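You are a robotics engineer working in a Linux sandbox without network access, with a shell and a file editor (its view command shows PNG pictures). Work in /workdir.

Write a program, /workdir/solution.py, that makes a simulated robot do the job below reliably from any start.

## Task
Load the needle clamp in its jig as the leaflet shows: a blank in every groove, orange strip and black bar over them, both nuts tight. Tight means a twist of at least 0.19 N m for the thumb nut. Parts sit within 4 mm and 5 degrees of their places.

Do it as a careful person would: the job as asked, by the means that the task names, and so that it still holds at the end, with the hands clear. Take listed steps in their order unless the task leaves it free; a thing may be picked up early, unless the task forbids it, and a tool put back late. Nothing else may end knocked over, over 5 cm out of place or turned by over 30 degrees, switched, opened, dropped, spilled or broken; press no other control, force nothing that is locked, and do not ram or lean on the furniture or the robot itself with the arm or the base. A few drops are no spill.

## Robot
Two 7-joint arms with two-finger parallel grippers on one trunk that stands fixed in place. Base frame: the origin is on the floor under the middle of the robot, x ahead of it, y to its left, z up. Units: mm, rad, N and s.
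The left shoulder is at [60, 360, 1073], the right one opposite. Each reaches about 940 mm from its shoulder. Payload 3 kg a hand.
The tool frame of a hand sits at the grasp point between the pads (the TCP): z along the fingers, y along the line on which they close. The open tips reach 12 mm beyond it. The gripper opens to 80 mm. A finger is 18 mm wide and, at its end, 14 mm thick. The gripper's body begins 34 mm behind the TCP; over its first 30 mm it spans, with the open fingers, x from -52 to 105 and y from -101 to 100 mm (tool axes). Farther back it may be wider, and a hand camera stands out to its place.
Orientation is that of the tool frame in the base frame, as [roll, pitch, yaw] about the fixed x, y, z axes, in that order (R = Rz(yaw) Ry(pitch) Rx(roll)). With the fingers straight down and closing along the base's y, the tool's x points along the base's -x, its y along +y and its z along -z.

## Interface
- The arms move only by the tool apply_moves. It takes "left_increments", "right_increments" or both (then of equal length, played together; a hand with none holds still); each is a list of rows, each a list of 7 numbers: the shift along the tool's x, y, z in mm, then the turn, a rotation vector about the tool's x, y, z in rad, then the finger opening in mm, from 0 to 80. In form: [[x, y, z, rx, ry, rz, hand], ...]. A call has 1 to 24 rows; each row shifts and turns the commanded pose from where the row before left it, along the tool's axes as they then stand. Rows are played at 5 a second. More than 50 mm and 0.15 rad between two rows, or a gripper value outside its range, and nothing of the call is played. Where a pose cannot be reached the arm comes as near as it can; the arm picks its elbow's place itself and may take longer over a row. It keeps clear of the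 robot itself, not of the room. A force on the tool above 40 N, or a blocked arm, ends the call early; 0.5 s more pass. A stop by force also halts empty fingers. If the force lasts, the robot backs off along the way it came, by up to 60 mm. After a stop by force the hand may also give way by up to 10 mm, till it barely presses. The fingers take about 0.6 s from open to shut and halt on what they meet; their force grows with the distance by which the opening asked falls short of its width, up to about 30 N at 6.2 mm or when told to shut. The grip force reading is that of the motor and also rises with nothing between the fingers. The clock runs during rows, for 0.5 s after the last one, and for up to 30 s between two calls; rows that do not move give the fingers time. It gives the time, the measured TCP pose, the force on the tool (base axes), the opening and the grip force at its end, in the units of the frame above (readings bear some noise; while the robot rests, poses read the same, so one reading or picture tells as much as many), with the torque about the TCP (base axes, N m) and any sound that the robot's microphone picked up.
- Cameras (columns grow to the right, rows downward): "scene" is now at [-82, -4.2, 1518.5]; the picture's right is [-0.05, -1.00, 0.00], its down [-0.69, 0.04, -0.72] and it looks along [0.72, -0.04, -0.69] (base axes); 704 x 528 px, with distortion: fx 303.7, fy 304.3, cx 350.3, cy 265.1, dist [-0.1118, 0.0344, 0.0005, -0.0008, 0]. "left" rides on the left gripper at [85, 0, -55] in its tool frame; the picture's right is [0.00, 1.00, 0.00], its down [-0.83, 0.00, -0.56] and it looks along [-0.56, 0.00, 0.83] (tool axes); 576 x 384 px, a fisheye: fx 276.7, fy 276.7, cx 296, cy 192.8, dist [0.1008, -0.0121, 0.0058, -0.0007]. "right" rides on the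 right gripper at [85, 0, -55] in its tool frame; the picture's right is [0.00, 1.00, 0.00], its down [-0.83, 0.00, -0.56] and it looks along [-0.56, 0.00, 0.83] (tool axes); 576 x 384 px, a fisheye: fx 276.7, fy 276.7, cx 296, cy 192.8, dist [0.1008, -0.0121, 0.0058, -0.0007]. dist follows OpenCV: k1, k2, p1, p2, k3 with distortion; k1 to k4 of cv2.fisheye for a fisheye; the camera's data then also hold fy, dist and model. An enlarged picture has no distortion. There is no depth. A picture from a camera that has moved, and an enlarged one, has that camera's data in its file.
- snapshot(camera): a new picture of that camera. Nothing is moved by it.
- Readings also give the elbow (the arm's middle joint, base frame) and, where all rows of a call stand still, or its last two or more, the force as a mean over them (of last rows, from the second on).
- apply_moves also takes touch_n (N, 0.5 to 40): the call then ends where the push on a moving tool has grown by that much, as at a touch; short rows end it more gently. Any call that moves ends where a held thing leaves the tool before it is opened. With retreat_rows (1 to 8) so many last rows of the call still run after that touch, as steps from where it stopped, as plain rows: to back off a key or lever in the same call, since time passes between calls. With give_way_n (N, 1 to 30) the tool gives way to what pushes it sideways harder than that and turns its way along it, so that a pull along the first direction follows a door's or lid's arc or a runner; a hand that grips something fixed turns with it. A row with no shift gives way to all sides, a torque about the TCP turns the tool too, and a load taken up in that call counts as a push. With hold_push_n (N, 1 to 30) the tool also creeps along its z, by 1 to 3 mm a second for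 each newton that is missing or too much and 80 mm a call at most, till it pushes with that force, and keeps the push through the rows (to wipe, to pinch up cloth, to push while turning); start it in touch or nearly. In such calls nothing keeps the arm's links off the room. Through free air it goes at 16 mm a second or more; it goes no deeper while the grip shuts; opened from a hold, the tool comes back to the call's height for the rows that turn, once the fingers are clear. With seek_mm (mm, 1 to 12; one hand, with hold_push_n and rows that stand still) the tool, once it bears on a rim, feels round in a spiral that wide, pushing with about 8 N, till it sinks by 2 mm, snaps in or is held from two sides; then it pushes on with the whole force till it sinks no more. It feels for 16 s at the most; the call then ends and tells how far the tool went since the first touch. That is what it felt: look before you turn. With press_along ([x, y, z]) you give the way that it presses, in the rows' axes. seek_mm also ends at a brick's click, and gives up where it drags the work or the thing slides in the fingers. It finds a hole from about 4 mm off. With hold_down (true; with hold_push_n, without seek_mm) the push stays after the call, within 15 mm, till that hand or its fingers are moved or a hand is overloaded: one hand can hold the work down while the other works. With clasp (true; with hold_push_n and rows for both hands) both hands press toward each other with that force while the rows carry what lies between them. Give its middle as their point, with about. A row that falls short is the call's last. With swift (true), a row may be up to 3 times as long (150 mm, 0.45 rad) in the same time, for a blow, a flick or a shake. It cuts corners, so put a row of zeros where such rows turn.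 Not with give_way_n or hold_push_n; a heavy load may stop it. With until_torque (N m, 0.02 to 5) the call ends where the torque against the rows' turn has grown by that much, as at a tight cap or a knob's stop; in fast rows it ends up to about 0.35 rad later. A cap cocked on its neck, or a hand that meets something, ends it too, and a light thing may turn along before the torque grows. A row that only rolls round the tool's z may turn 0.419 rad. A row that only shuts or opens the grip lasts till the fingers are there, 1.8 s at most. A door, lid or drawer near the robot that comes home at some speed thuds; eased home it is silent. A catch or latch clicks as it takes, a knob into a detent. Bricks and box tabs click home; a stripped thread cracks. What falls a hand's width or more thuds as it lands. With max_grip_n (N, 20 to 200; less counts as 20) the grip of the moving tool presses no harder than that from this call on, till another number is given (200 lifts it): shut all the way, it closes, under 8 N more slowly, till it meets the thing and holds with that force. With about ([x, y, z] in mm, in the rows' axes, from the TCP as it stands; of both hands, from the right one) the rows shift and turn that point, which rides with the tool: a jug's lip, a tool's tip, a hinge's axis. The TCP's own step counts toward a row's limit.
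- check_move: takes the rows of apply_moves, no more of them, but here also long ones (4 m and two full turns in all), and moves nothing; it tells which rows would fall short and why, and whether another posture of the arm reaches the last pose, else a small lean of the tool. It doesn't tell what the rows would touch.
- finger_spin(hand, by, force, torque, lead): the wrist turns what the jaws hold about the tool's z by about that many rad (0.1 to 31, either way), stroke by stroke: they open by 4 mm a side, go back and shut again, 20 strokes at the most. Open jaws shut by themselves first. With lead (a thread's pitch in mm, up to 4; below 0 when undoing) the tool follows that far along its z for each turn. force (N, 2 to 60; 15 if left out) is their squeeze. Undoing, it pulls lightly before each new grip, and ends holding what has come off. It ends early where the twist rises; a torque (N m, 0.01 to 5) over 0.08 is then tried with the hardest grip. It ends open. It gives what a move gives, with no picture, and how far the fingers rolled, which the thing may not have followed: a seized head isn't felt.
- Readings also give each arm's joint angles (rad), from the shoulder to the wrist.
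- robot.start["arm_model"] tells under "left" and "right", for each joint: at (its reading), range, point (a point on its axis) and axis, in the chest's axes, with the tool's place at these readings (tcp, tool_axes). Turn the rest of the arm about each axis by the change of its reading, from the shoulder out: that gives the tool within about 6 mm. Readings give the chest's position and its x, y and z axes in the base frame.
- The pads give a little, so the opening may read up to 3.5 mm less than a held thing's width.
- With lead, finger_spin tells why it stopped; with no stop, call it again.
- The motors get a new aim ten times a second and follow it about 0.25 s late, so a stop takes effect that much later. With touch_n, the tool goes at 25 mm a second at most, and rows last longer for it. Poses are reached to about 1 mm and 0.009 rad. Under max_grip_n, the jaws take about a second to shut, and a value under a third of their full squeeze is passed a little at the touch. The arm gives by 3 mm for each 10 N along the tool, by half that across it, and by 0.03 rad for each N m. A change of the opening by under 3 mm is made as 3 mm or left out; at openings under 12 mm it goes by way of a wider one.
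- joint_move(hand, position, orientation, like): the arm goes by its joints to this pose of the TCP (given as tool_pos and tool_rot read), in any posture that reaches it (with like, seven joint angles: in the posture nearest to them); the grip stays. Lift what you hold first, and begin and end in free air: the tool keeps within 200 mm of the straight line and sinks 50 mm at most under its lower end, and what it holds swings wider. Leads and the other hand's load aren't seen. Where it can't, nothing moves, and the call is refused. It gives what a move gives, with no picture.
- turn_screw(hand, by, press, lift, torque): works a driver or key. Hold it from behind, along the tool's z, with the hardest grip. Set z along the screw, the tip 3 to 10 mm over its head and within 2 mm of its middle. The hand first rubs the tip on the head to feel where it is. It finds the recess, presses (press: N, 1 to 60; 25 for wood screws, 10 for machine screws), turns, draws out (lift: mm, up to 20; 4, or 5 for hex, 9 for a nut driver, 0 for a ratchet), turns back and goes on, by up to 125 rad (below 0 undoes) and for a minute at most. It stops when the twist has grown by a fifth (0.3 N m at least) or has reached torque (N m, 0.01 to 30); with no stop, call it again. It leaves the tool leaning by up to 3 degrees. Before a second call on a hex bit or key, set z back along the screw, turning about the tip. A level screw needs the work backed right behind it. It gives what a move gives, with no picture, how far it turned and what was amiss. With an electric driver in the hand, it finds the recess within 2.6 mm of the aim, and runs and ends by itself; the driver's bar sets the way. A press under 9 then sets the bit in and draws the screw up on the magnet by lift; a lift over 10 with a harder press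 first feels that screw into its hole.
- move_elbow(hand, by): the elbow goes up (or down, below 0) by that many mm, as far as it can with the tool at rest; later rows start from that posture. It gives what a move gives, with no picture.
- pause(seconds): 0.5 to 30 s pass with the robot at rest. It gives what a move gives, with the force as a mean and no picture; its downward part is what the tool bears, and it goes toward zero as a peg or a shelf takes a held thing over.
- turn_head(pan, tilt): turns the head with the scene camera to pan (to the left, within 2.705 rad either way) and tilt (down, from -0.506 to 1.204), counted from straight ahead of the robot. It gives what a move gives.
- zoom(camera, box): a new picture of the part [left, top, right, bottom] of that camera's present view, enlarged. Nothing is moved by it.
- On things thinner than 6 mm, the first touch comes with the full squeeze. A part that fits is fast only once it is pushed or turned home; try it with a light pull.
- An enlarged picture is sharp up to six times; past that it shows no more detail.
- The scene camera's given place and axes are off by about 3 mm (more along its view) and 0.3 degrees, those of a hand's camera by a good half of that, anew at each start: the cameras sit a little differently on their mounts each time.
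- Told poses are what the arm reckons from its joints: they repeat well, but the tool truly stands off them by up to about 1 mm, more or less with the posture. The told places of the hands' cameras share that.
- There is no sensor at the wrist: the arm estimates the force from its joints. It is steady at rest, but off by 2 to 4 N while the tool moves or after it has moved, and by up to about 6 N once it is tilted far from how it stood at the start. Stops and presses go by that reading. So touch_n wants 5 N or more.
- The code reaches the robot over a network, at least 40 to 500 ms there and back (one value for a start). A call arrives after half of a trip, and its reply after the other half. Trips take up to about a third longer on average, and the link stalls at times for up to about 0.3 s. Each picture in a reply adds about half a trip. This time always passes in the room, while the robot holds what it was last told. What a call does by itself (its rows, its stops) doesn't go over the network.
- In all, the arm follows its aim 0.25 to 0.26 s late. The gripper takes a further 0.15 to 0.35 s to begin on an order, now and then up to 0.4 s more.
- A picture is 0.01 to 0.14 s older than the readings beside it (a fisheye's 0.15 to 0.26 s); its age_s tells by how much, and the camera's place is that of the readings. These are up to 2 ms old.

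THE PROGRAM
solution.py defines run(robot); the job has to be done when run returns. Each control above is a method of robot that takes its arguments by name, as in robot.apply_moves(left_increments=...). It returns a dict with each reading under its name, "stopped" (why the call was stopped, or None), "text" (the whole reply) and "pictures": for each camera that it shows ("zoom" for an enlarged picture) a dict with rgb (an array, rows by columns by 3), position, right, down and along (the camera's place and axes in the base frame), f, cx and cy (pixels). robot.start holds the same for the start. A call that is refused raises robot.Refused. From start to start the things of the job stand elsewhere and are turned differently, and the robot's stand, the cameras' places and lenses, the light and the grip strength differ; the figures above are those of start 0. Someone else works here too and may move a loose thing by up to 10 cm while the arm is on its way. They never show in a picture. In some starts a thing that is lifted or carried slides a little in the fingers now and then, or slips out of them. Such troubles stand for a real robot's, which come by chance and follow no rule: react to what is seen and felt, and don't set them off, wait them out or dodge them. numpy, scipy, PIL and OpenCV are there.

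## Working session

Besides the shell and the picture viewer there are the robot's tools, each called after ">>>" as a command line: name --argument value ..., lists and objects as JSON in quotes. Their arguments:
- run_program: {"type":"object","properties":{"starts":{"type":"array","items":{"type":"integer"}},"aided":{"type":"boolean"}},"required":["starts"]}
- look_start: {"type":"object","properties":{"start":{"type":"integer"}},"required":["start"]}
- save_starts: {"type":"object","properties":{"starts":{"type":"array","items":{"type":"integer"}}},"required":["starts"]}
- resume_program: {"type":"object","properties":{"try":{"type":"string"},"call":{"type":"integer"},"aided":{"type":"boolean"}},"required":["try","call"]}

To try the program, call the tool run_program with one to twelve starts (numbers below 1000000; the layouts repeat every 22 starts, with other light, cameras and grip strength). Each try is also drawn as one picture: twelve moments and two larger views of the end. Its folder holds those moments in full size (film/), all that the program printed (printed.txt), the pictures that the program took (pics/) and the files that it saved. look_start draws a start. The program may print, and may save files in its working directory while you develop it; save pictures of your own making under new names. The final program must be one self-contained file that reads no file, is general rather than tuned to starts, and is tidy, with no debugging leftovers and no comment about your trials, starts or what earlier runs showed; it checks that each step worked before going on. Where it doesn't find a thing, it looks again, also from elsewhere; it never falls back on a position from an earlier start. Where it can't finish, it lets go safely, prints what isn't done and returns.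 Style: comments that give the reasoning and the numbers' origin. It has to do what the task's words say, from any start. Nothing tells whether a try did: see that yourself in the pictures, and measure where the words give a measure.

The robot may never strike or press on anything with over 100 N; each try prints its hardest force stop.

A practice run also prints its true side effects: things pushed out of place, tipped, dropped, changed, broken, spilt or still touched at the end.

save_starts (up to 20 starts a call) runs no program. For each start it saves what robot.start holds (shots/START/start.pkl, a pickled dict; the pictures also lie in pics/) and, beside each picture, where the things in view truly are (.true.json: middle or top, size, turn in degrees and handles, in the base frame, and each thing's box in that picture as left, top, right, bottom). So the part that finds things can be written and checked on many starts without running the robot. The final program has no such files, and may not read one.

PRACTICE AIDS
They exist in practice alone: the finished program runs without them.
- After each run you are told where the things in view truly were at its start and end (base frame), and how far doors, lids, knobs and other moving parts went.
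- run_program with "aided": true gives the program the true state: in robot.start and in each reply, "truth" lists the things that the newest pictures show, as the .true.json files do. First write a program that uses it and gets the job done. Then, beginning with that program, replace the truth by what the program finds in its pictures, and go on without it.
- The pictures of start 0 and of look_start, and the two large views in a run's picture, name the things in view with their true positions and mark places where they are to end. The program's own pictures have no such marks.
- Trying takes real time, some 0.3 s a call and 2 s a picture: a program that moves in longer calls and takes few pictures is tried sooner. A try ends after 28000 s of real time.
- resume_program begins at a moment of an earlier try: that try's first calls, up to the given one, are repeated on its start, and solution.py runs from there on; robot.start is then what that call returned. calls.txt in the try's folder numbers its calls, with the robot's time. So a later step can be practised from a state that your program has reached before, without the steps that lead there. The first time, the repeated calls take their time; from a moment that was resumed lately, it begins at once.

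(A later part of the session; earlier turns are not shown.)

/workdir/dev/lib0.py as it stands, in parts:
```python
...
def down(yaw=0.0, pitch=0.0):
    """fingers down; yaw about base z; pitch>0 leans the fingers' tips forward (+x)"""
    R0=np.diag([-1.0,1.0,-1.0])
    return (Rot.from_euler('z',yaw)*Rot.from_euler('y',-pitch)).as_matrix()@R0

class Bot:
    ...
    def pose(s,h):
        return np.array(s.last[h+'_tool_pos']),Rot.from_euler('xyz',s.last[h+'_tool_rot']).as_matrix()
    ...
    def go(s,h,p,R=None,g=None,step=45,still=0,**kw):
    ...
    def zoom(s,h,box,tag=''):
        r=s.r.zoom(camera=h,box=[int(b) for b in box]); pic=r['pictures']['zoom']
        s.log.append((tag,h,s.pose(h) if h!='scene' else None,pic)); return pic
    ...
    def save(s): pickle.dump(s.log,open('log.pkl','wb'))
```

>>> run_program --starts '[6]' --aided true

```text
start 6: the program ran to its end; ended at 12 s after 14 calls; force stops 0; side effects: none; picture: runs/003_start6/film.png
truly, at the start (base frame, mm): grooved clamp jaw middle [654.0, -393.0, 761.0], turned -86.0 degrees; needle blank middle [800.0, 351.0, 762.0], turned -107.0 degrees; needle blank middle [796.0, 334.0, 762.0], turned -107.0 degrees; needle blank middle [792.0, 316.0, 762.0], turned -107.0 degrees; needle blank middle [785.0, 299.0, 762.0], turned -107.0 degrees; needle blank middle [781.0, 282.0, 762.0], turned -107.0 degrees; needle blank middle [776.0, 264.0, 762.0], turned -107.0 degrees; needle blank middle [769.0, 248.0, 762.0], turned -107.0 degrees; needle blank middle [765.0, 230.0, 762.0], turned -107.0 degrees; needle blank middle [761.0, 213.0, 762.0], turned -107.0 degrees; needle blank middle [754.0, 196.0, 762.0], turned -107.0 degrees; pressure strip middle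 [756.0, -337.0, 763.0], turned -91.0 degrees; clamp bar middle [815.0, -338.0, 765.0], turned -91.0 degrees; thumb nut middle [936.0, -271.0, 746.0], turned -96.0 degrees; thumb nut middle [910.0, -333.0, 746.0], turned -93.0 degrees; blank pallet middle [778.0, 273.0, 752.0], turned -107.0 degrees
truly, at the end (base frame, mm): grooved clamp jaw middle [654.0, -393.0, 761.0], turned -86.0 degrees; needle blank middle [800.0, 351.0, 762.0], turned -107.0 degrees; needle blank middle [796.0, 334.0, 762.0], turned -107.0 degrees; needle blank middle [792.0, 316.0, 762.0], turned -107.0 degrees; needle blank middle [785.0, 299.0, 762.0], turned -107.0 degrees; needle blank middle [781.0, 282.0, 762.0], turned -107.0 degrees; needle blank middle [776.0, 264.0, 762.0], turned -107.0 degrees; needle blank middle [769.0, 248.0, 762.0], turned -107.0 degrees; needle blank middle [765.0, 230.0, 762.0], turned -107.0 degrees; needle blank middle [761.0, 213.0, 762.0], turned -107.0 degrees; needle blank middle [754.0, 196.0, 762.0], turned -107.0 degrees; pressure strip middle [756.0, -337.0, 763.0], turned -91.0 degrees; clamp bar middle [815.0, -338.0, 765.0], turned -91.0 degrees; thumb nut middle [936.0, -271.0, 746.0], turned -96.0 degrees; thumb nut middle [910.0, -333.0, 746.0], turned -93.0 degrees; blank pallet middle [778.0, 273.0, 752.0], turned -107.0 degrees
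t: 0.0
left_tool_pos: [580.8, 203.9, 1000.3]
left_tool_rot: [-3.141, 0.002, -3.141]
left_contact_force: [0.0, 0.0, 0.0]
left_ft_torque: [0.0, 0.0, 0.0]
left_grip_width: 79.9
left_gripper_force: 0.1
left_joint angles: [0.211, 0.07, 0.08, 2.176, -0.007, 0.895, 0.295]
left_elbow: [160.1, 331.8, 1382.9]
right_tool_pos: [367.9, -645.1, 1003.6]
right_tool_rot: [-3.141, -0.002, -3.14]
right_contact_force: [0.0, 0.0, 0.0]
right_ft_torque: [0.0, 0.0, 0.0]
right_grip_width: 79.9
right_gripper_force: 0.1
right_joint angles: [-0.75, -0.295, 0.003, 2.578, 0.0, 0.86, -0.749]
right_elbow: [51.0, -350.9, 1398.9]
chest position: [0.0, -0.1, 1073.1]
chest axes: [[1.0, 0.0, 0.0], [0.0, 1.0, 0.0], [0.0, 0.0, 1.0]]
head pan, tilt: [-0.145, 0.63]
go right [ 693.6 -393.   906.8] err [ 0.44 -0.2  -0.01] [-0.003   0.002  -0.0036] F [0.1, 0.2, -2.7] w 79.9 0.1 None t 3.8 []
t: 3.8
left_tool_pos: [580.9, 203.8, 1000.3]
left_tool_rot: [-3.141, 0.002, -3.141]
left_contact_force: [-0.6, -0.6, 0.6]
left_mean force: [-1.07, -0.8, 0.77]
left_ft_torque: [0.03, -0.06, 0.12]
left_grip_width: 79.9
left_gripper_force: 0.0
left_joint angles: [0.211, 0.07, 0.08, 2.176, -0.007, 0.895, 0.295]
left_elbow: [160.1, 331.8, 1382.9]
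right_tool_pos: [694.0, -393.2, 906.8]
right_tool_rot: [-3.138, -0.597, 3.136]
right_contact_force: [0.1, 0.2, -2.7]
right_mean force: [0.17, -0.46, -1.04]
right_ft_torque: [-0.17, 0.1, 0.2]
right_grip_width: 79.9
right_gripper_force: 0.1
right_joint angles: [-0.215, 0.89, 0.274, 1.127, -0.199, 1.747, 0.058]
right_elbow: [354.1, -400.9, 1210.1]
right joints allow a turn about the tool's z of: [2.269, -4.014]
chest position: [0.1, -0.1, 1073.1]
chest axes: [[1.0, 0.0002, 0.0], [-0.0002, 1.0, 0.0], [0.0, 0.0, 1.0]]
head pan, tilt: [-0.145, 0.63]
go right [ 824.6 -337.   906.8] err [-90.46 -37.9    0.19] [ 0.0013  0.     -0.0003] F [0.5, -0.3, -1.7] w 79.9 0.1 None t 5.6 []
go right [799.6 -40.  906.8] err [-6.516e+01 -3.270e+02  1.900e-01] [ 0.0013 -0.001  -0.0015] F [0.7, 0.7, -1.6] w 79.9 0.1 None t 6.8 []
go right [ 679.6 -393.   906.8] err [-0.26 -0.2   0.89] [ 0.0013 -0.001  -0.0015] F [0.6, 0.6, -1.9] w 79.9 0.0 None t 8.8 []
go left [817.6 273.  906.8] err [-59.66 -17.    22.59] [ 0.0013 -0.148  -0.0014] F [-0.9, -1.3, 1.6] w 79.9 0.1 None t 11.3 []
```

```bash
cd /workdir; ls runs/003_start6/pics runs/003_start6; cat > dev/mont.py <<'EOF'
import sys,cv2,numpy as np
out=sys.argv[1]; cols=int(sys.argv[2]); ims=[cv2.imread(f) for f in sys.argv[3:]]
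h=max(i.shape[0] for i in ims); w=max(i.shape[1] for i in ims)
rows=(len(ims)+cols-1)//cols
g=np.zeros((rows*h,cols*w,3),np.uint8)
for k,(i,f) in enumerate(zip(ims,sys.argv[3:])):
    i=i.copy(); cv2.putText(i,f.split('/')[-1][:-4],(3,14),0,0.45,(0,255,255),1)
    g[k//cols*h:k//cols*h+i.shape[0],k%cols*w:k%cols*w+i.shape[1]]=i
cv2.imwrite(out,g)
EOF
P=runs/003_start6/pics; python3 dev/mont.py pics/m.png 2 $P/00[1-4]_zoom.png;  python3 dev/mont.py pics/m2.png 2 $(ls $P/*.png | tail -5)
```

```text
runs/003_start6:
calls.txt
film
film.png
log.pkl
pics
printed.txt
solution.py

runs/003_start6/pics:
000_left.json
000_left.png
000_right.json
000_right.png
000_scene.json
000_scene.png
001_zoom.json
001_zoom.png
002_zoom.json
002_zoom.png
003_zoom.json
003_zoom.png
004_zoom.json
004_zoom.png
006_right.json
006_right.png
007_zoom.json
007_zoom.png
010_zoom.json
010_zoom.png
012_zoom.json
012_zoom.png
016_zoom.json
016_zoom.png
```

View /workdir/pics/m.png

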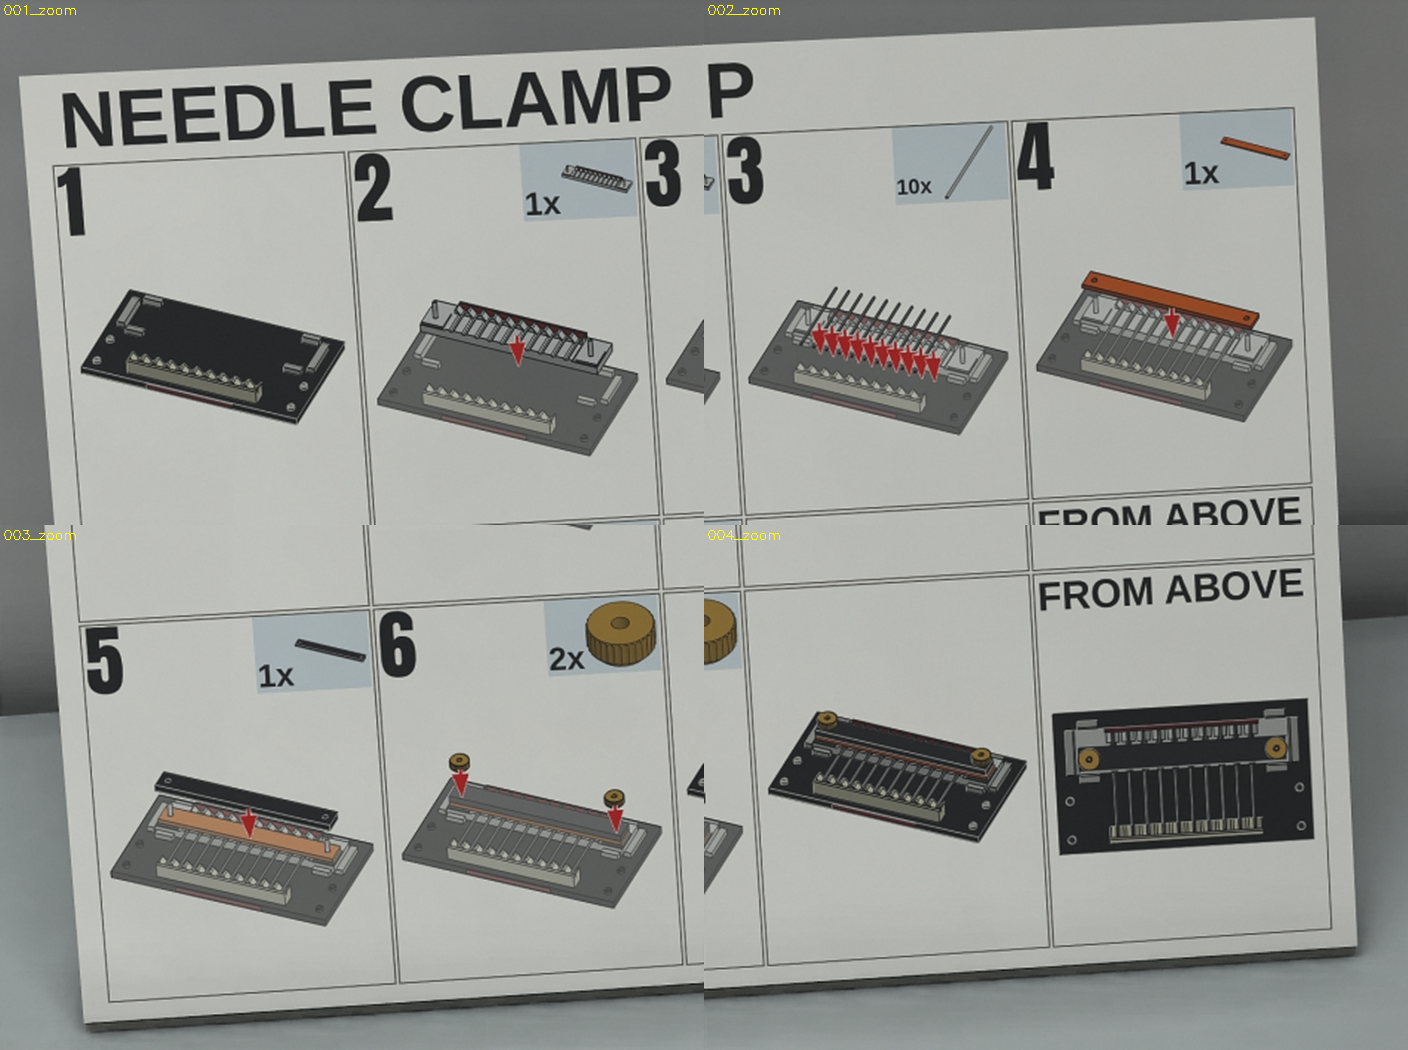

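View /workdir/pics/m2.png

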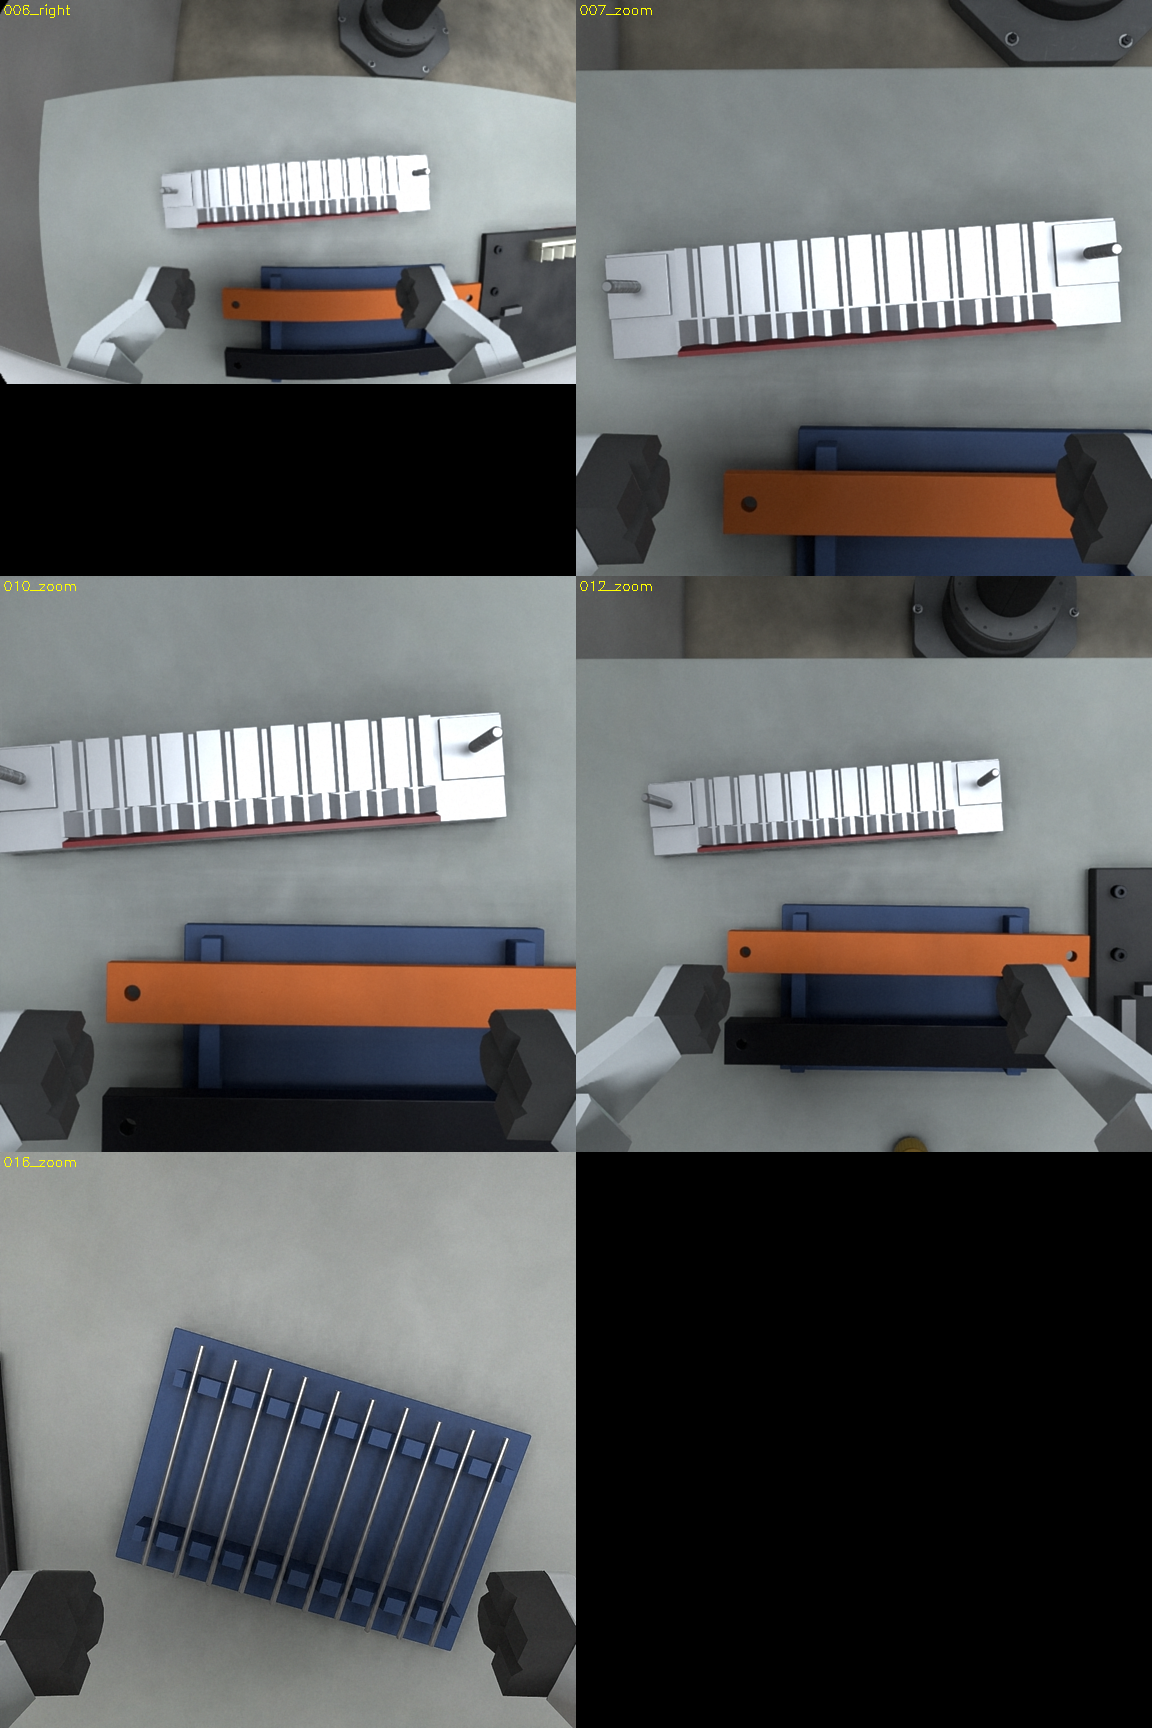

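```bash
cd /workdir; cat dev/lib0.py > solution.py; cat >> solution.py <<'EOF'
def proj(pic,P):
    d=np.array(P,float)-pic['position']; v=np.array([d@pic['right'],d@pic['down'],d@pic['along']])
    r=np.hypot(v[0],v[1]); th=np.arctan2(r,v[2]); k=pic['dist']
    td=th*(1+k[0]*th**2+k[1]*th**4+k[2]*th**6+k[3]*th**8)
    return np.array([pic['cx']+pic['f']*td*v[0]/r,pic['cy']+pic['fy']*td*v[1]/r])
def run(robot):
    b=Bot(robot)
    C=np.array([85,0,-55.])
    def zat(h,P,half,tag):
        p,R=b.pose(h); pic=dict(robot.start['pictures'][h])
        pic.update(position=p+R@C,right=R@[0,1,0],down=R@[-0.827,0,-0.562],along=R@[-0.562,0,0.827])
        u=proj(pic,P); u=np.clip(u,half,np.array([576,384])-half)
        b.zoom(h,[u[0]-half,u[1]-half,u[0]+half,u[1]+half],tag)
    def cam_at(h,c,yaw=0,pitch=0):
        R=down(yaw,pitch); b.go(h,np.array(c)-R@C,R,still=2)
    b.zoom('scene',[262,275,262+117,275+88],'jig')
    # fingers
    cam_at('right',[450,-393,1000])
    b.zoom('right',[140,250,220,340],'f80'); b.zoom('right',[380,250,460,340],'f80')
    p,R=b.pose('right')
    b.go('right',p,R,g=20,still=5); b.zoom('right',[226,235,366,375],'f20')
    b.go('right',p,R,g=0,still=5); b.zoom('right',[226,235,366,375],'f0')
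    b.go('right',p,R,g=80,still=5)
    # jaw
    for y in(-490,-393,-296):
        cam_at('right',[560,y,900]); zat('right',[654,y,755],70,'jaw')
    cam_at('right',[600,-393,950],0,-0.5)
    for y in(-490,-296):
        cam_at('right',[654,y,920],0,-0.595); zat('right',[654,y,755],70,'jawtop')
    cam_at('right',[600,-393,950])
    # jig
    cam_at('right',[620,-140,920]); zat('right',[780,-150,755],70,'jigR');zat('right',[690,-110,755],70,'combR')
    cam_at('right',[620,-60,920]); zat('right',[740,-60,755],170,'jig')
    cam_at('right',[680,-300,900]); zat('right',[910,-333,746],48,'nut'); zat('right',[790,-230,766],60,'holes')
    cam_at('left',[660,273,900]); zat('left',[778,273,755],120,'pal'); zat('left',[720,273,755],48,'pal')
    cam_at('left',[620,80,920]); zat('left',[780,80,755],70,'jigL');zat('left',[690,40,755],70,'combL')
    b.save()
EOF
```

```text
(no output)
```

>>> run_program --starts '[6]'

```text
start 6: the program ran to its end; ended at 35 s after 35 calls; force stops 0; side effects: none; picture: runs/004_start6/film.png
truly, at the start (base frame, mm): grooved clamp jaw middle [654.0, -393.0, 761.0], turned -86.0 degrees; needle blank middle [800.0, 351.0, 762.0], turned -107.0 degrees; needle blank middle [796.0, 334.0, 762.0], turned -107.0 degrees; needle blank middle [792.0, 316.0, 762.0], turned -107.0 degrees; needle blank middle [785.0, 299.0, 762.0], turned -107.0 degrees; needle blank middle [781.0, 282.0, 762.0], turned -107.0 degrees; needle blank middle [776.0, 264.0, 762.0], turned -107.0 degrees; needle blank middle [769.0, 248.0, 762.0], turned -107.0 degrees; needle blank middle [765.0, 230.0, 762.0], turned -107.0 degrees; needle blank middle [761.0, 213.0, 762.0], turned -107.0 degrees; needle blank middle [754.0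, 196.0, 762.0], turned -107.0 degrees; pressure strip middle [756.0, -337.0, 763.0], turned -91.0 degrees; clamp bar middle [815.0, -338.0, 765.0], turned -91.0 degrees; thumb nut middle [936.0, -271.0, 746.0], turned -96.0 degrees; thumb nut middle [910.0, -333.0, 746.0], turned -93.0 degrees; blank pallet middle [778.0, 273.0, 752.0], turned -107.0 degrees
truly, at the end (base frame, mm): grooved clamp jaw middle [654.0, -393.0, 761.0], turned -86.0 degrees; needle blank middle [800.0, 351.0, 762.0], turned -107.0 degrees; needle blank middle [796.0, 334.0, 762.0], turned -107.0 degrees; needle blank middle [792.0, 316.0, 762.0], turned -107.0 degrees; needle blank middle [785.0, 299.0, 762.0], turned -107.0 degrees; needle blank middle [781.0, 282.0, 762.0], turned -107.0 degrees; needle blank middle [776.0, 264.0, 762.0], turned -107.0 degrees; needle blank middle [769.0, 248.0, 762.0], turned -107.0 degrees; needle blank middle [765.0, 230.0, 762.0], turned -107.0 degrees; needle blank middle [761.0, 213.0, 762.0], turned -107.0 degrees; needle blank middle [754.0, 196.0, 762.0], turned -107.0 degrees; pressure strip middle [756.0, -337.0, 763.0], turned -91.0 degrees; clamp bar middle [815.0, -338.0, 765.0], turned -91.0 degrees; thumb nut middle [936.0, -271.0, 746.0], turned -96.0 degrees; thumb nut middle [910.0, -333.0, 746.0], turned -93.0 degrees; strip rest middle [785.0, -337.0, 750.0], turned -91.0 degrees
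go right [ 535. -393.  945.] err [-0.1  0.2  0.7] [-0.0006  0.002  -0.0006] F [-1.1, -0.6, -0.5] w 79.9 0.0 None t 2.6 []
go right [ 534.9 -392.8  945.7] err [ 0.4 -0.1 -0.2] [-0.      0.      0.0022] F [-1.1, -0.2, -1.0] w 20.3 0.1 None t 5.6 []
go right [ 534.9 -392.8  945.7] err [-0.5  0.1  0. ] [-0.      0.      0.0022] F [-0.1, 0.3, -1.0] w 0.0 24.9 None t 7.6 []
go right [ 534.9 -392.8  945.7] err [ 0.4 -0.1 -0.1] [ 0.0002 -0.001  -0.008 ] F [0.4, 0.0, -1.2] w 79.6 0.1 None t 9.6 []
go right [ 645. -490.  845.] err [ 0.2  1.  -0.4] [-0.0016  0.003   0.0016] F [0.2, 0.5, -0.7] w 79.6 0.0 None t 11.4 []
go right [ 645. -393.  845.] err [-0.2 -0.4  1.1] [ 0.0046 -0.003   0.0016] F [0.4, 0.6, -0.5] w 79.6 0.1 None t 13.2 []
go right [ 645. -296.  845.] err [ 0.1 -0.3 -0.3] [-0.0016 -0.      0.0016] F [1.8, -0.3, -0.3] w 79.6 0.1 None t 15.0 []
go right [ 648.2 -393.   861. ] err [-0.43  0.8   0.02] [-0.0005 -0.003  -0.0013] F [-0.3, 1.1, -2.3] w 79.6 0.0 None t 17.1 []
go right [ 693.6 -490.   826.8] err [-0.46 -0.6  -0.31] [-0.0005 -0.003   0.0019] F [0.3, 1.0, -2.9] w 79.6 0.1 None t 18.7 []
go right [ 693.6 -296.   826.8] err [ 1.24 -0.1   0.59] [0.0003 0.005  0.0014] F [-0.9, 2.2, -1.9] w 79.6 0.0 None t 20.9 []
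go right [ 685. -393.  895.] err [-0.5 -0.1 -0.4] [ 0.0016 -0.     -0.0016] F [-0.7, -1.3, -0.2] w 79.6 0.0 None t 23.1 []
go right [ 705. -140.  865.] err [ 1.   0.3 -0.4] [ 0.0016 -0.     -0.0016] F [-0.7, 0.8, -1.2] w 79.6 0.0 None t 25.3 []
go right [705. -60. 865.] err [-0.3 -0.6  0.2] [ 0.0016 -0.     -0.0016] F [0.8, -1.4, 0.0] w 79.6 0.0 None t 27.1 []
go right [ 765. -300.  845.] err [0.6 0.3 1.2] [-0.0016 -0.      0.0004] F [0.2, 0.7, -0.2] w 79.6 0.1 None t 29.5 []
go left [745. 273. 845.] err [-0.7  0.2 -0.6] [-0.0006 -0.      0.0006] F [-0.7, 0.0, 1.3] w 79.9 0.0 None t 32.1 []
go left [705.  80. 865.] err [-0.8 -0.1 -0.1] [-0.0006 -0.      0.0006] F [0.9, 0.1, 2.3] w 79.9 0.1 None t 34.6 []
```

```bash
cd /workdir; P=runs/004_start6/pics; F=($(ls $P/*zoom.png)); echo ${F[@]}; python3 dev/mont.py pics/m.png 2 ${F[@]:1:4};  python3 dev/mont.py pics/m2.png 3 ${F[@]:5:6}; python3 dev/mont.py pics/m3.png 3 ${F[@]:11:8}
```

```text
runs/004_start6/pics/001_zoom.png runs/004_start6/pics/003_zoom.png runs/004_start6/pics/004_zoom.png runs/004_start6/pics/007_zoom.png runs/004_start6/pics/009_zoom.png runs/004_start6/pics/013_zoom.png runs/004_start6/pics/015_zoom.png runs/004_start6/pics/017_zoom.png runs/004_start6/pics/021_zoom.png runs/004_start6/pics/023_zoom.png runs/004_start6/pics/027_zoom.png runs/004_start6/pics/028_zoom.png runs/004_start6/pics/030_zoom.png runs/004_start6/pics/033_zoom.png runs/004_start6/pics/034_zoom.png runs/004_start6/pics/036_zoom.png runs/004_start6/pics/037_zoom.png runs/004_start6/pics/040_zoom.png runs/004_start6/pics/041_zoom.png
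```

View /workdir/pics/m.png

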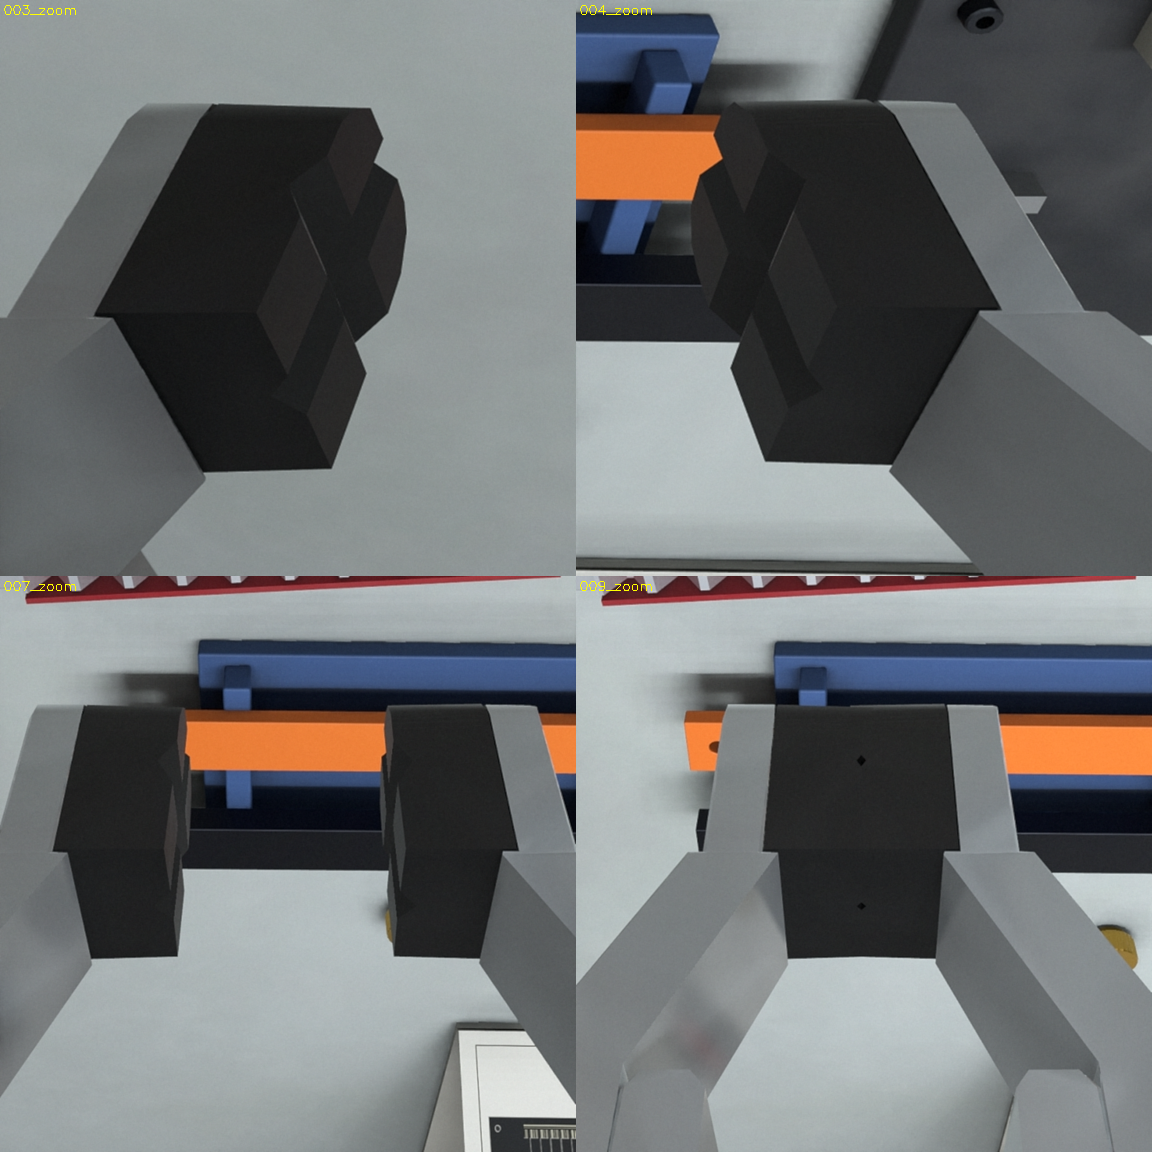

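View /workdir/pics/m2.png

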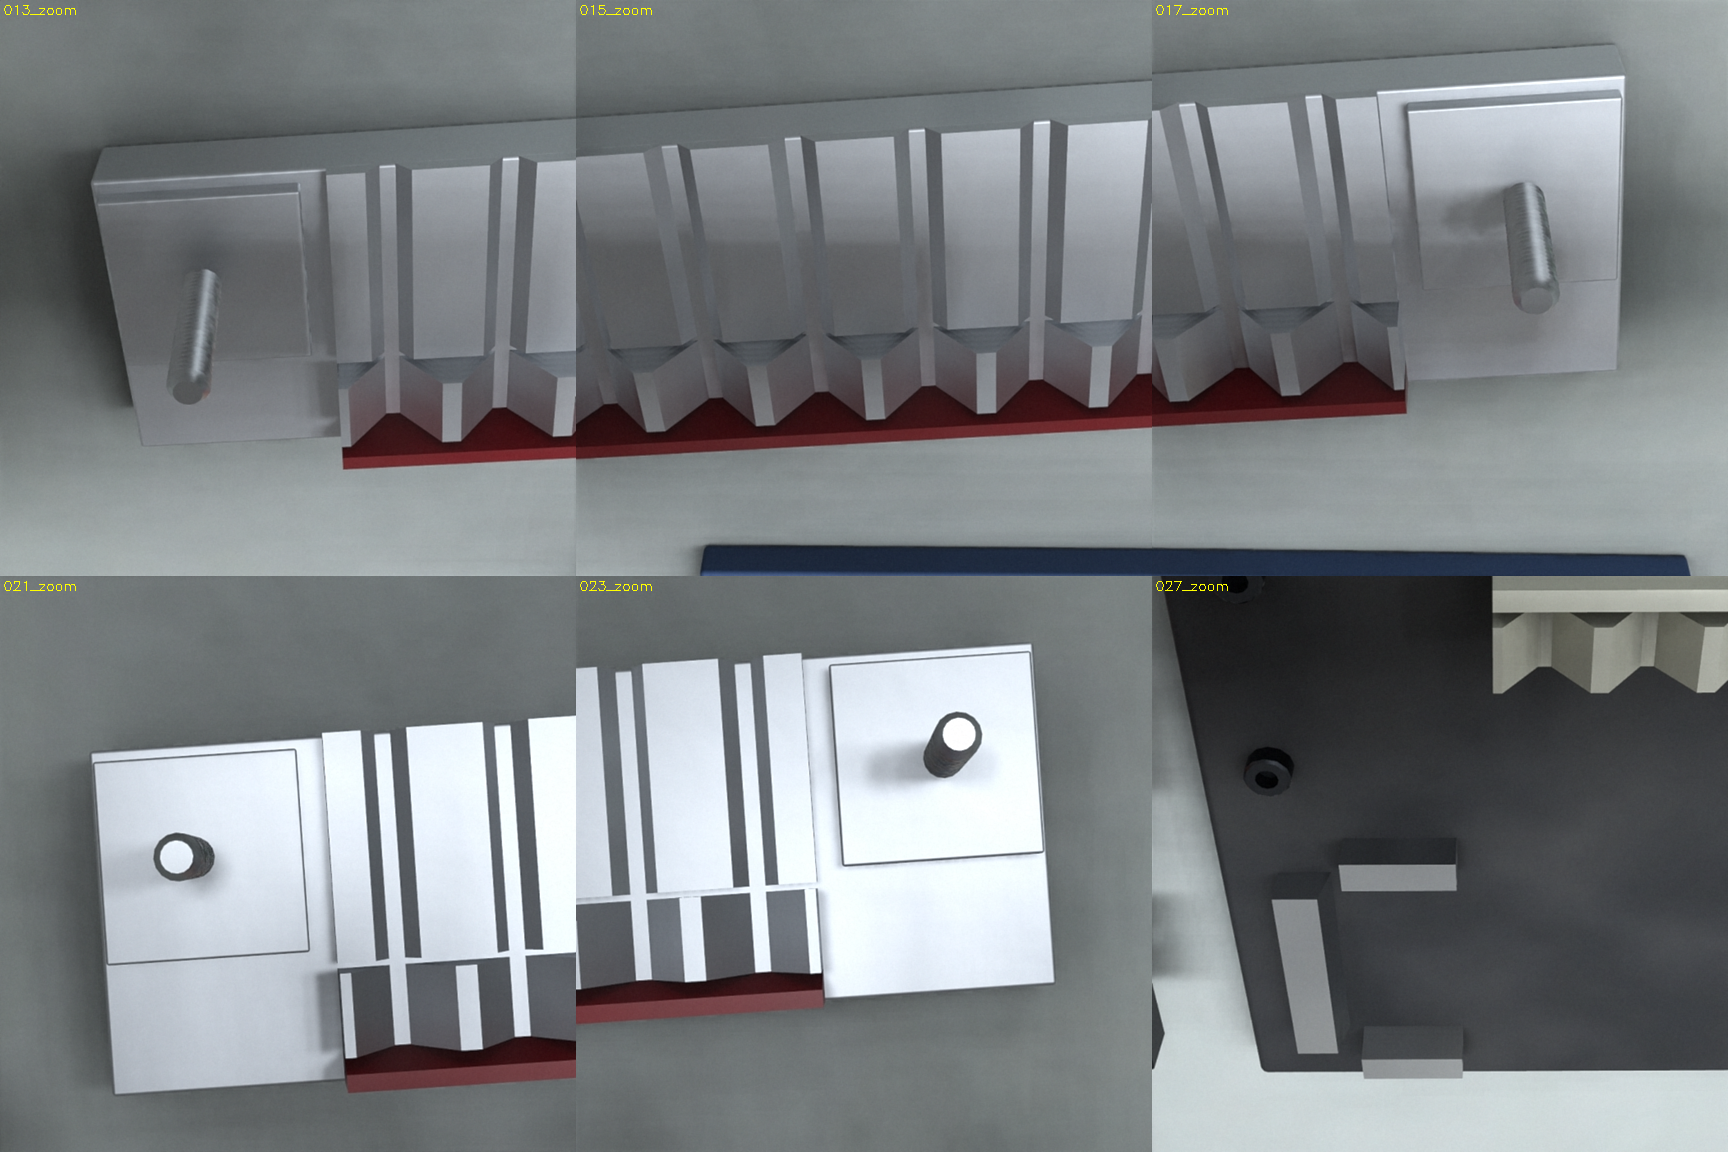

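View /workdir/pics/m3.png

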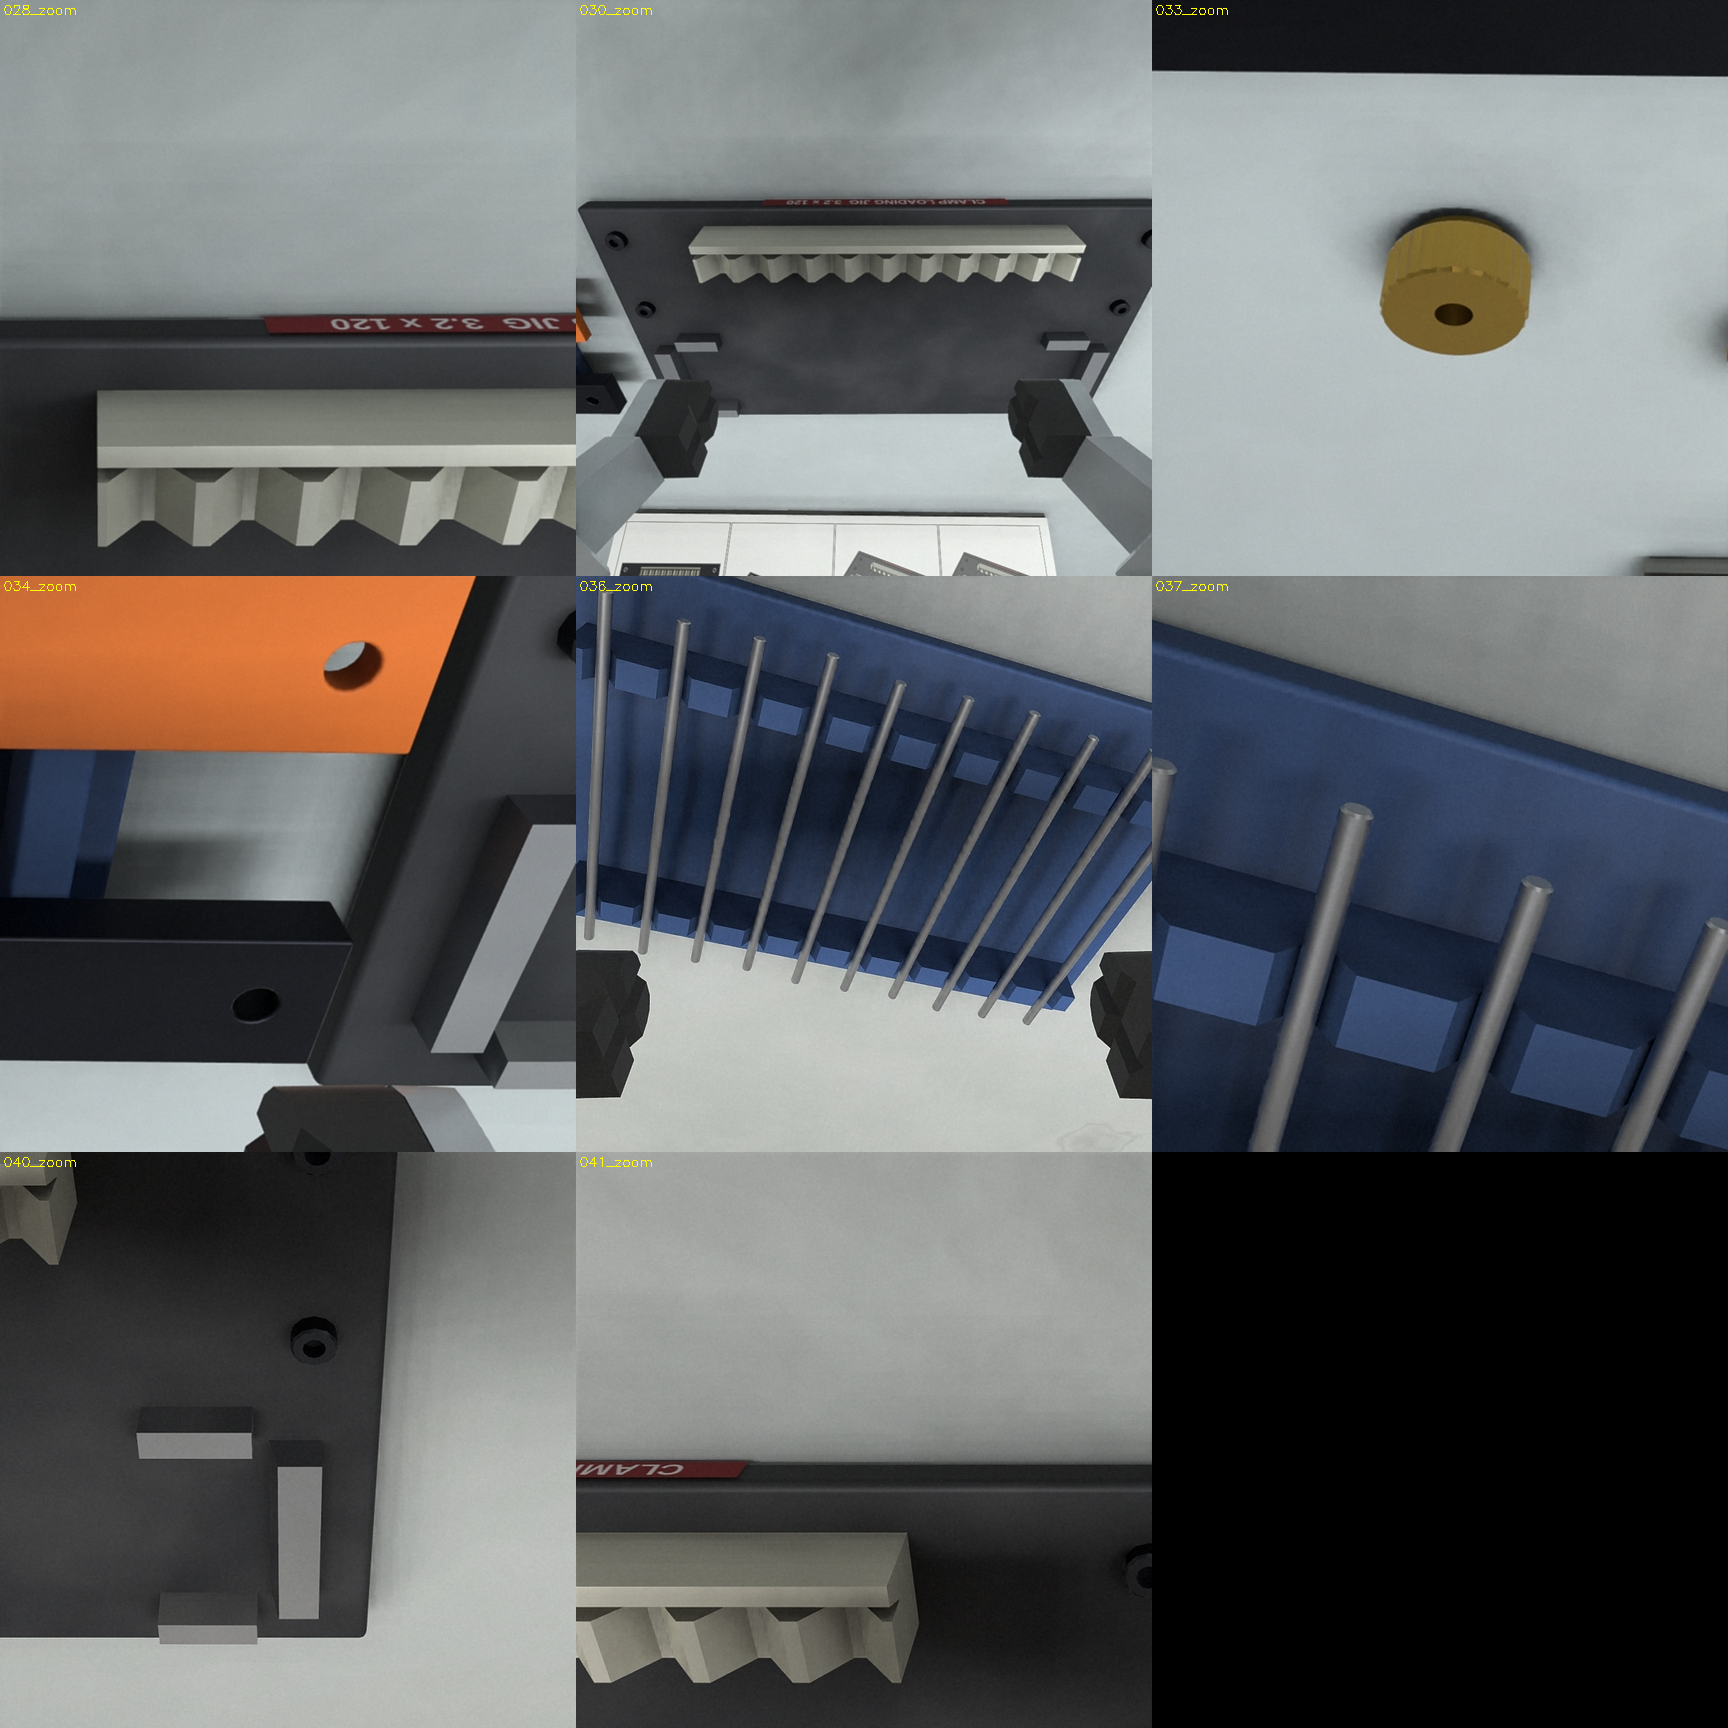

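```bash
cd /workdir; cat > dev/meas.py <<'EOF'
import json,numpy as np,cv2
def load(run,n,kind='zoom'):
    d=json.load(open(f'runs/{run}/pics/{n:03d}_{kind}.json'))
    d={k:(np.array(v) if isinstance(v,list) else v) for k,v in d.items()}
    d['rgb']=cv2.imread(f'runs/{run}/pics/{n:03d}_{kind}.png')[...,::-1].copy(); return d
def ray(p,u,v):
    d=p['along']+p['right']*(u-p['cx'])/p['f']+p['down']*(v-p['cy'])/p['f']; return d/np.linalg.norm(d)
def onz(p,u,v,z):
    d=ray(p,u,v); return p['position']+d*(z-p['position'][2])/d[2]
def tri(*obs):
    A=np.zeros((3,3));b=np.zeros(3)
    for p,u,v in obs:
        d=ray(p,u,v);M=np.eye(3)-np.outer(d,d);A+=M;b+=M@p['position']
    X=np.linalg.solve(A,b)
    e=[np.linalg.norm(np.cross(X-p['position'],ray(p,u,v))) for p,u,v in obs]
    return X,np.round(e,2)
np.set_printoptions(precision=2,suppress=True)
EOF
cat > /tmp/a.py <<'EOF'
import sys; sys.path.insert(0,'dev')
from meas import *
R='004_start6'; L=lambda n:load(R,n)
p13,p15,p17,p21,p23,p27,p28,p30,p33,p34,p36,p37,p40,p41=map(L,(13,15,17,21,23,27,28,30,33,34,36,37,40,41))
c=np.array([654,-393,740.]);a=np.radians(4);M=np.array([[np.cos(a),np.sin(a),0],[-np.sin(a),np.cos(a),0],[0,0,1]])
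def J(name,*obs):
    X,e=tri(*obs); print(name,M@(X-c),e)
J('R near top corner',(p13,92,183),(p21,91,752-576))
J('R far top corner',(p13,142,446),(p21,114,1094-576))
J('R pad near inner',(p13,300,191),(p21,295,750-576))
J('R pad far inner',(p13,311,355),(p21,309,951-576))
J('R stud top',(p13,189,390),(p21,176,857-576))
J('R land corner',(p13,326,176),(p21,322,733-576))
J('R red far top',(p13,343,469),(p21,349,1092-576))
J('R red near top',(p13,343,457),(p21,347,1075-576))
J('R tooth top near',(p13,443,383),(p21,456,966-576))
J('R tooth top far',(p13,442,442),(p21,462,1050-576))
J('R groove floor near a',(p13,380,166),(p21,375,735-576))
J('R groove floor near b',(p13,395,165),(p21,390,734-576))
J('R groove top near a',(p13,365,173),(p21,360,731-576))
J('R groove top near b',(p13,411,171),(p21,406,727-576))
J('L near top corner',(p17,1625-1152,76),(p23,1031-576,644-576))
J('L far top corner',(p17,1616-1152,369),(p23,1054-576,982-576))
J('L stud top',(p17,1538-1152,298),(p23,959-576,734-576))
J('L red far top',(p17,1407-1152,413),(p23,825-576,1007-576))
print('bottom corners',M@(onz(p13,103,148,740)-c),M@(onz(p17,1617-1152,44,740)-c))
print('jig')
def K(name,*obs):
    X,e=tri(*obs); print(name,X,e)
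K('R front block top near-inner-end',(p27,1456-1152,865-576),(p30,720-576,343))
K('R front block top far-inner-end',(p27,1456-1152,891-576),(p30,722-576,351))
K('R front block top near-outer-end',(p27,1339-1152,865-576),(p30,674-576,343))
K('R back block top far inner end',(p27,1463-1152,1078-576),(p30,740-576,416))
K('comb R wall top near',(p28,98,447),(p30,689-576,247))
K('comb R wall bottom near',(p28,97,391),(p30,704-576,227))
K('comb R tooth far top',(p28,98,546),(p30,700-576,283),(p27,1493-1152,693-576))
K('plate R near top corner',(p30,578-576,208),(p30,578-576,208.1))
K('L front block top near-inner-end',(p40,137,1433-1152),(p30,1046-576,341))
K('comb L wall top near',(p41,887-576,1586-1152),(p30,1086-576,245))
EOF
python3 /tmp/a.py
```

```text
R near top corner [ -26.39 -125.32   13.37] [0.24 0.24]
R far top corner [  25.51 -125.49   13.11] [0.25 0.25]
R pad near inner [-24.28 -94.45  15.9 ] [0.11 0.11]
R pad far inner [  5.7  -94.54  15.91] [0.23 0.23]
R stud top [  -9.26 -110.54   42.91] [0.08 0.08]
R land corner [-26.52 -90.38  16.  ] [0.22 0.22]
R red far top [ 25.93 -90.35  21.24] [0.3 0.3]
R red near top [ 23.54 -90.34  20.9 ] [0.19 0.19]
R tooth top near [  8.9  -73.65  21.04] [0.25 0.25]
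R tooth top far [ 20.99 -73.73  21.35] [0.31 0.31]
R groove floor near a [-26.03 -82.29  12.85] [0.25 0.25]
R groove floor near b [-26.03 -80.04  12.83] [0.28 0.28]
R groove top near a [-26.46 -84.69  15.68] [0.2 0.2]
R groove top near b [-26.54 -77.94  16.1 ] [0.28 0.28]
L near top corner [-26.04 124.91  12.62] [0.1 0.1]
L far top corner [ 25.87 124.78  12.42] [0.06 0.06]
L stud top [ -9.21 110.12  42.69] [0.14 0.14]
L red far top [26.35 89.82 20.61] [0. 0.]
bottom corners [ -25.79 -126.01    0.  ] [-26.02 125.53   0.  ]
jig
R front block top near-inner-end [ 785.76 -148.37  753.65] [0.32 0.32]
R front block top far-inner-end [ 792.72 -148.52  754.05] [0.02 0.02]
R front block top near-outer-end [ 779.72 -172.33  759.65] [0.29 0.29]
R back block top far inner end [ 854.75 -148.1   756.98] [0.22 0.22]
comb R wall top near [ 707.59 -140.21  771.25] [0.17 0.17]
comb R wall bottom near [ 707.64 -140.38  751.15] [0.29 0.29]
comb R tooth far top [ 727.88 -140.25  770.96] [0.18 0.37 0.19]
plate R near top corner [620.1 -60.2 920.9] [0. 0.]
L front block top near-inner-end [780.    47.96 757.64] [1. 1.]
comb L wall top near [706.23  40.7  772.1 ] [0.55 0.55]
```

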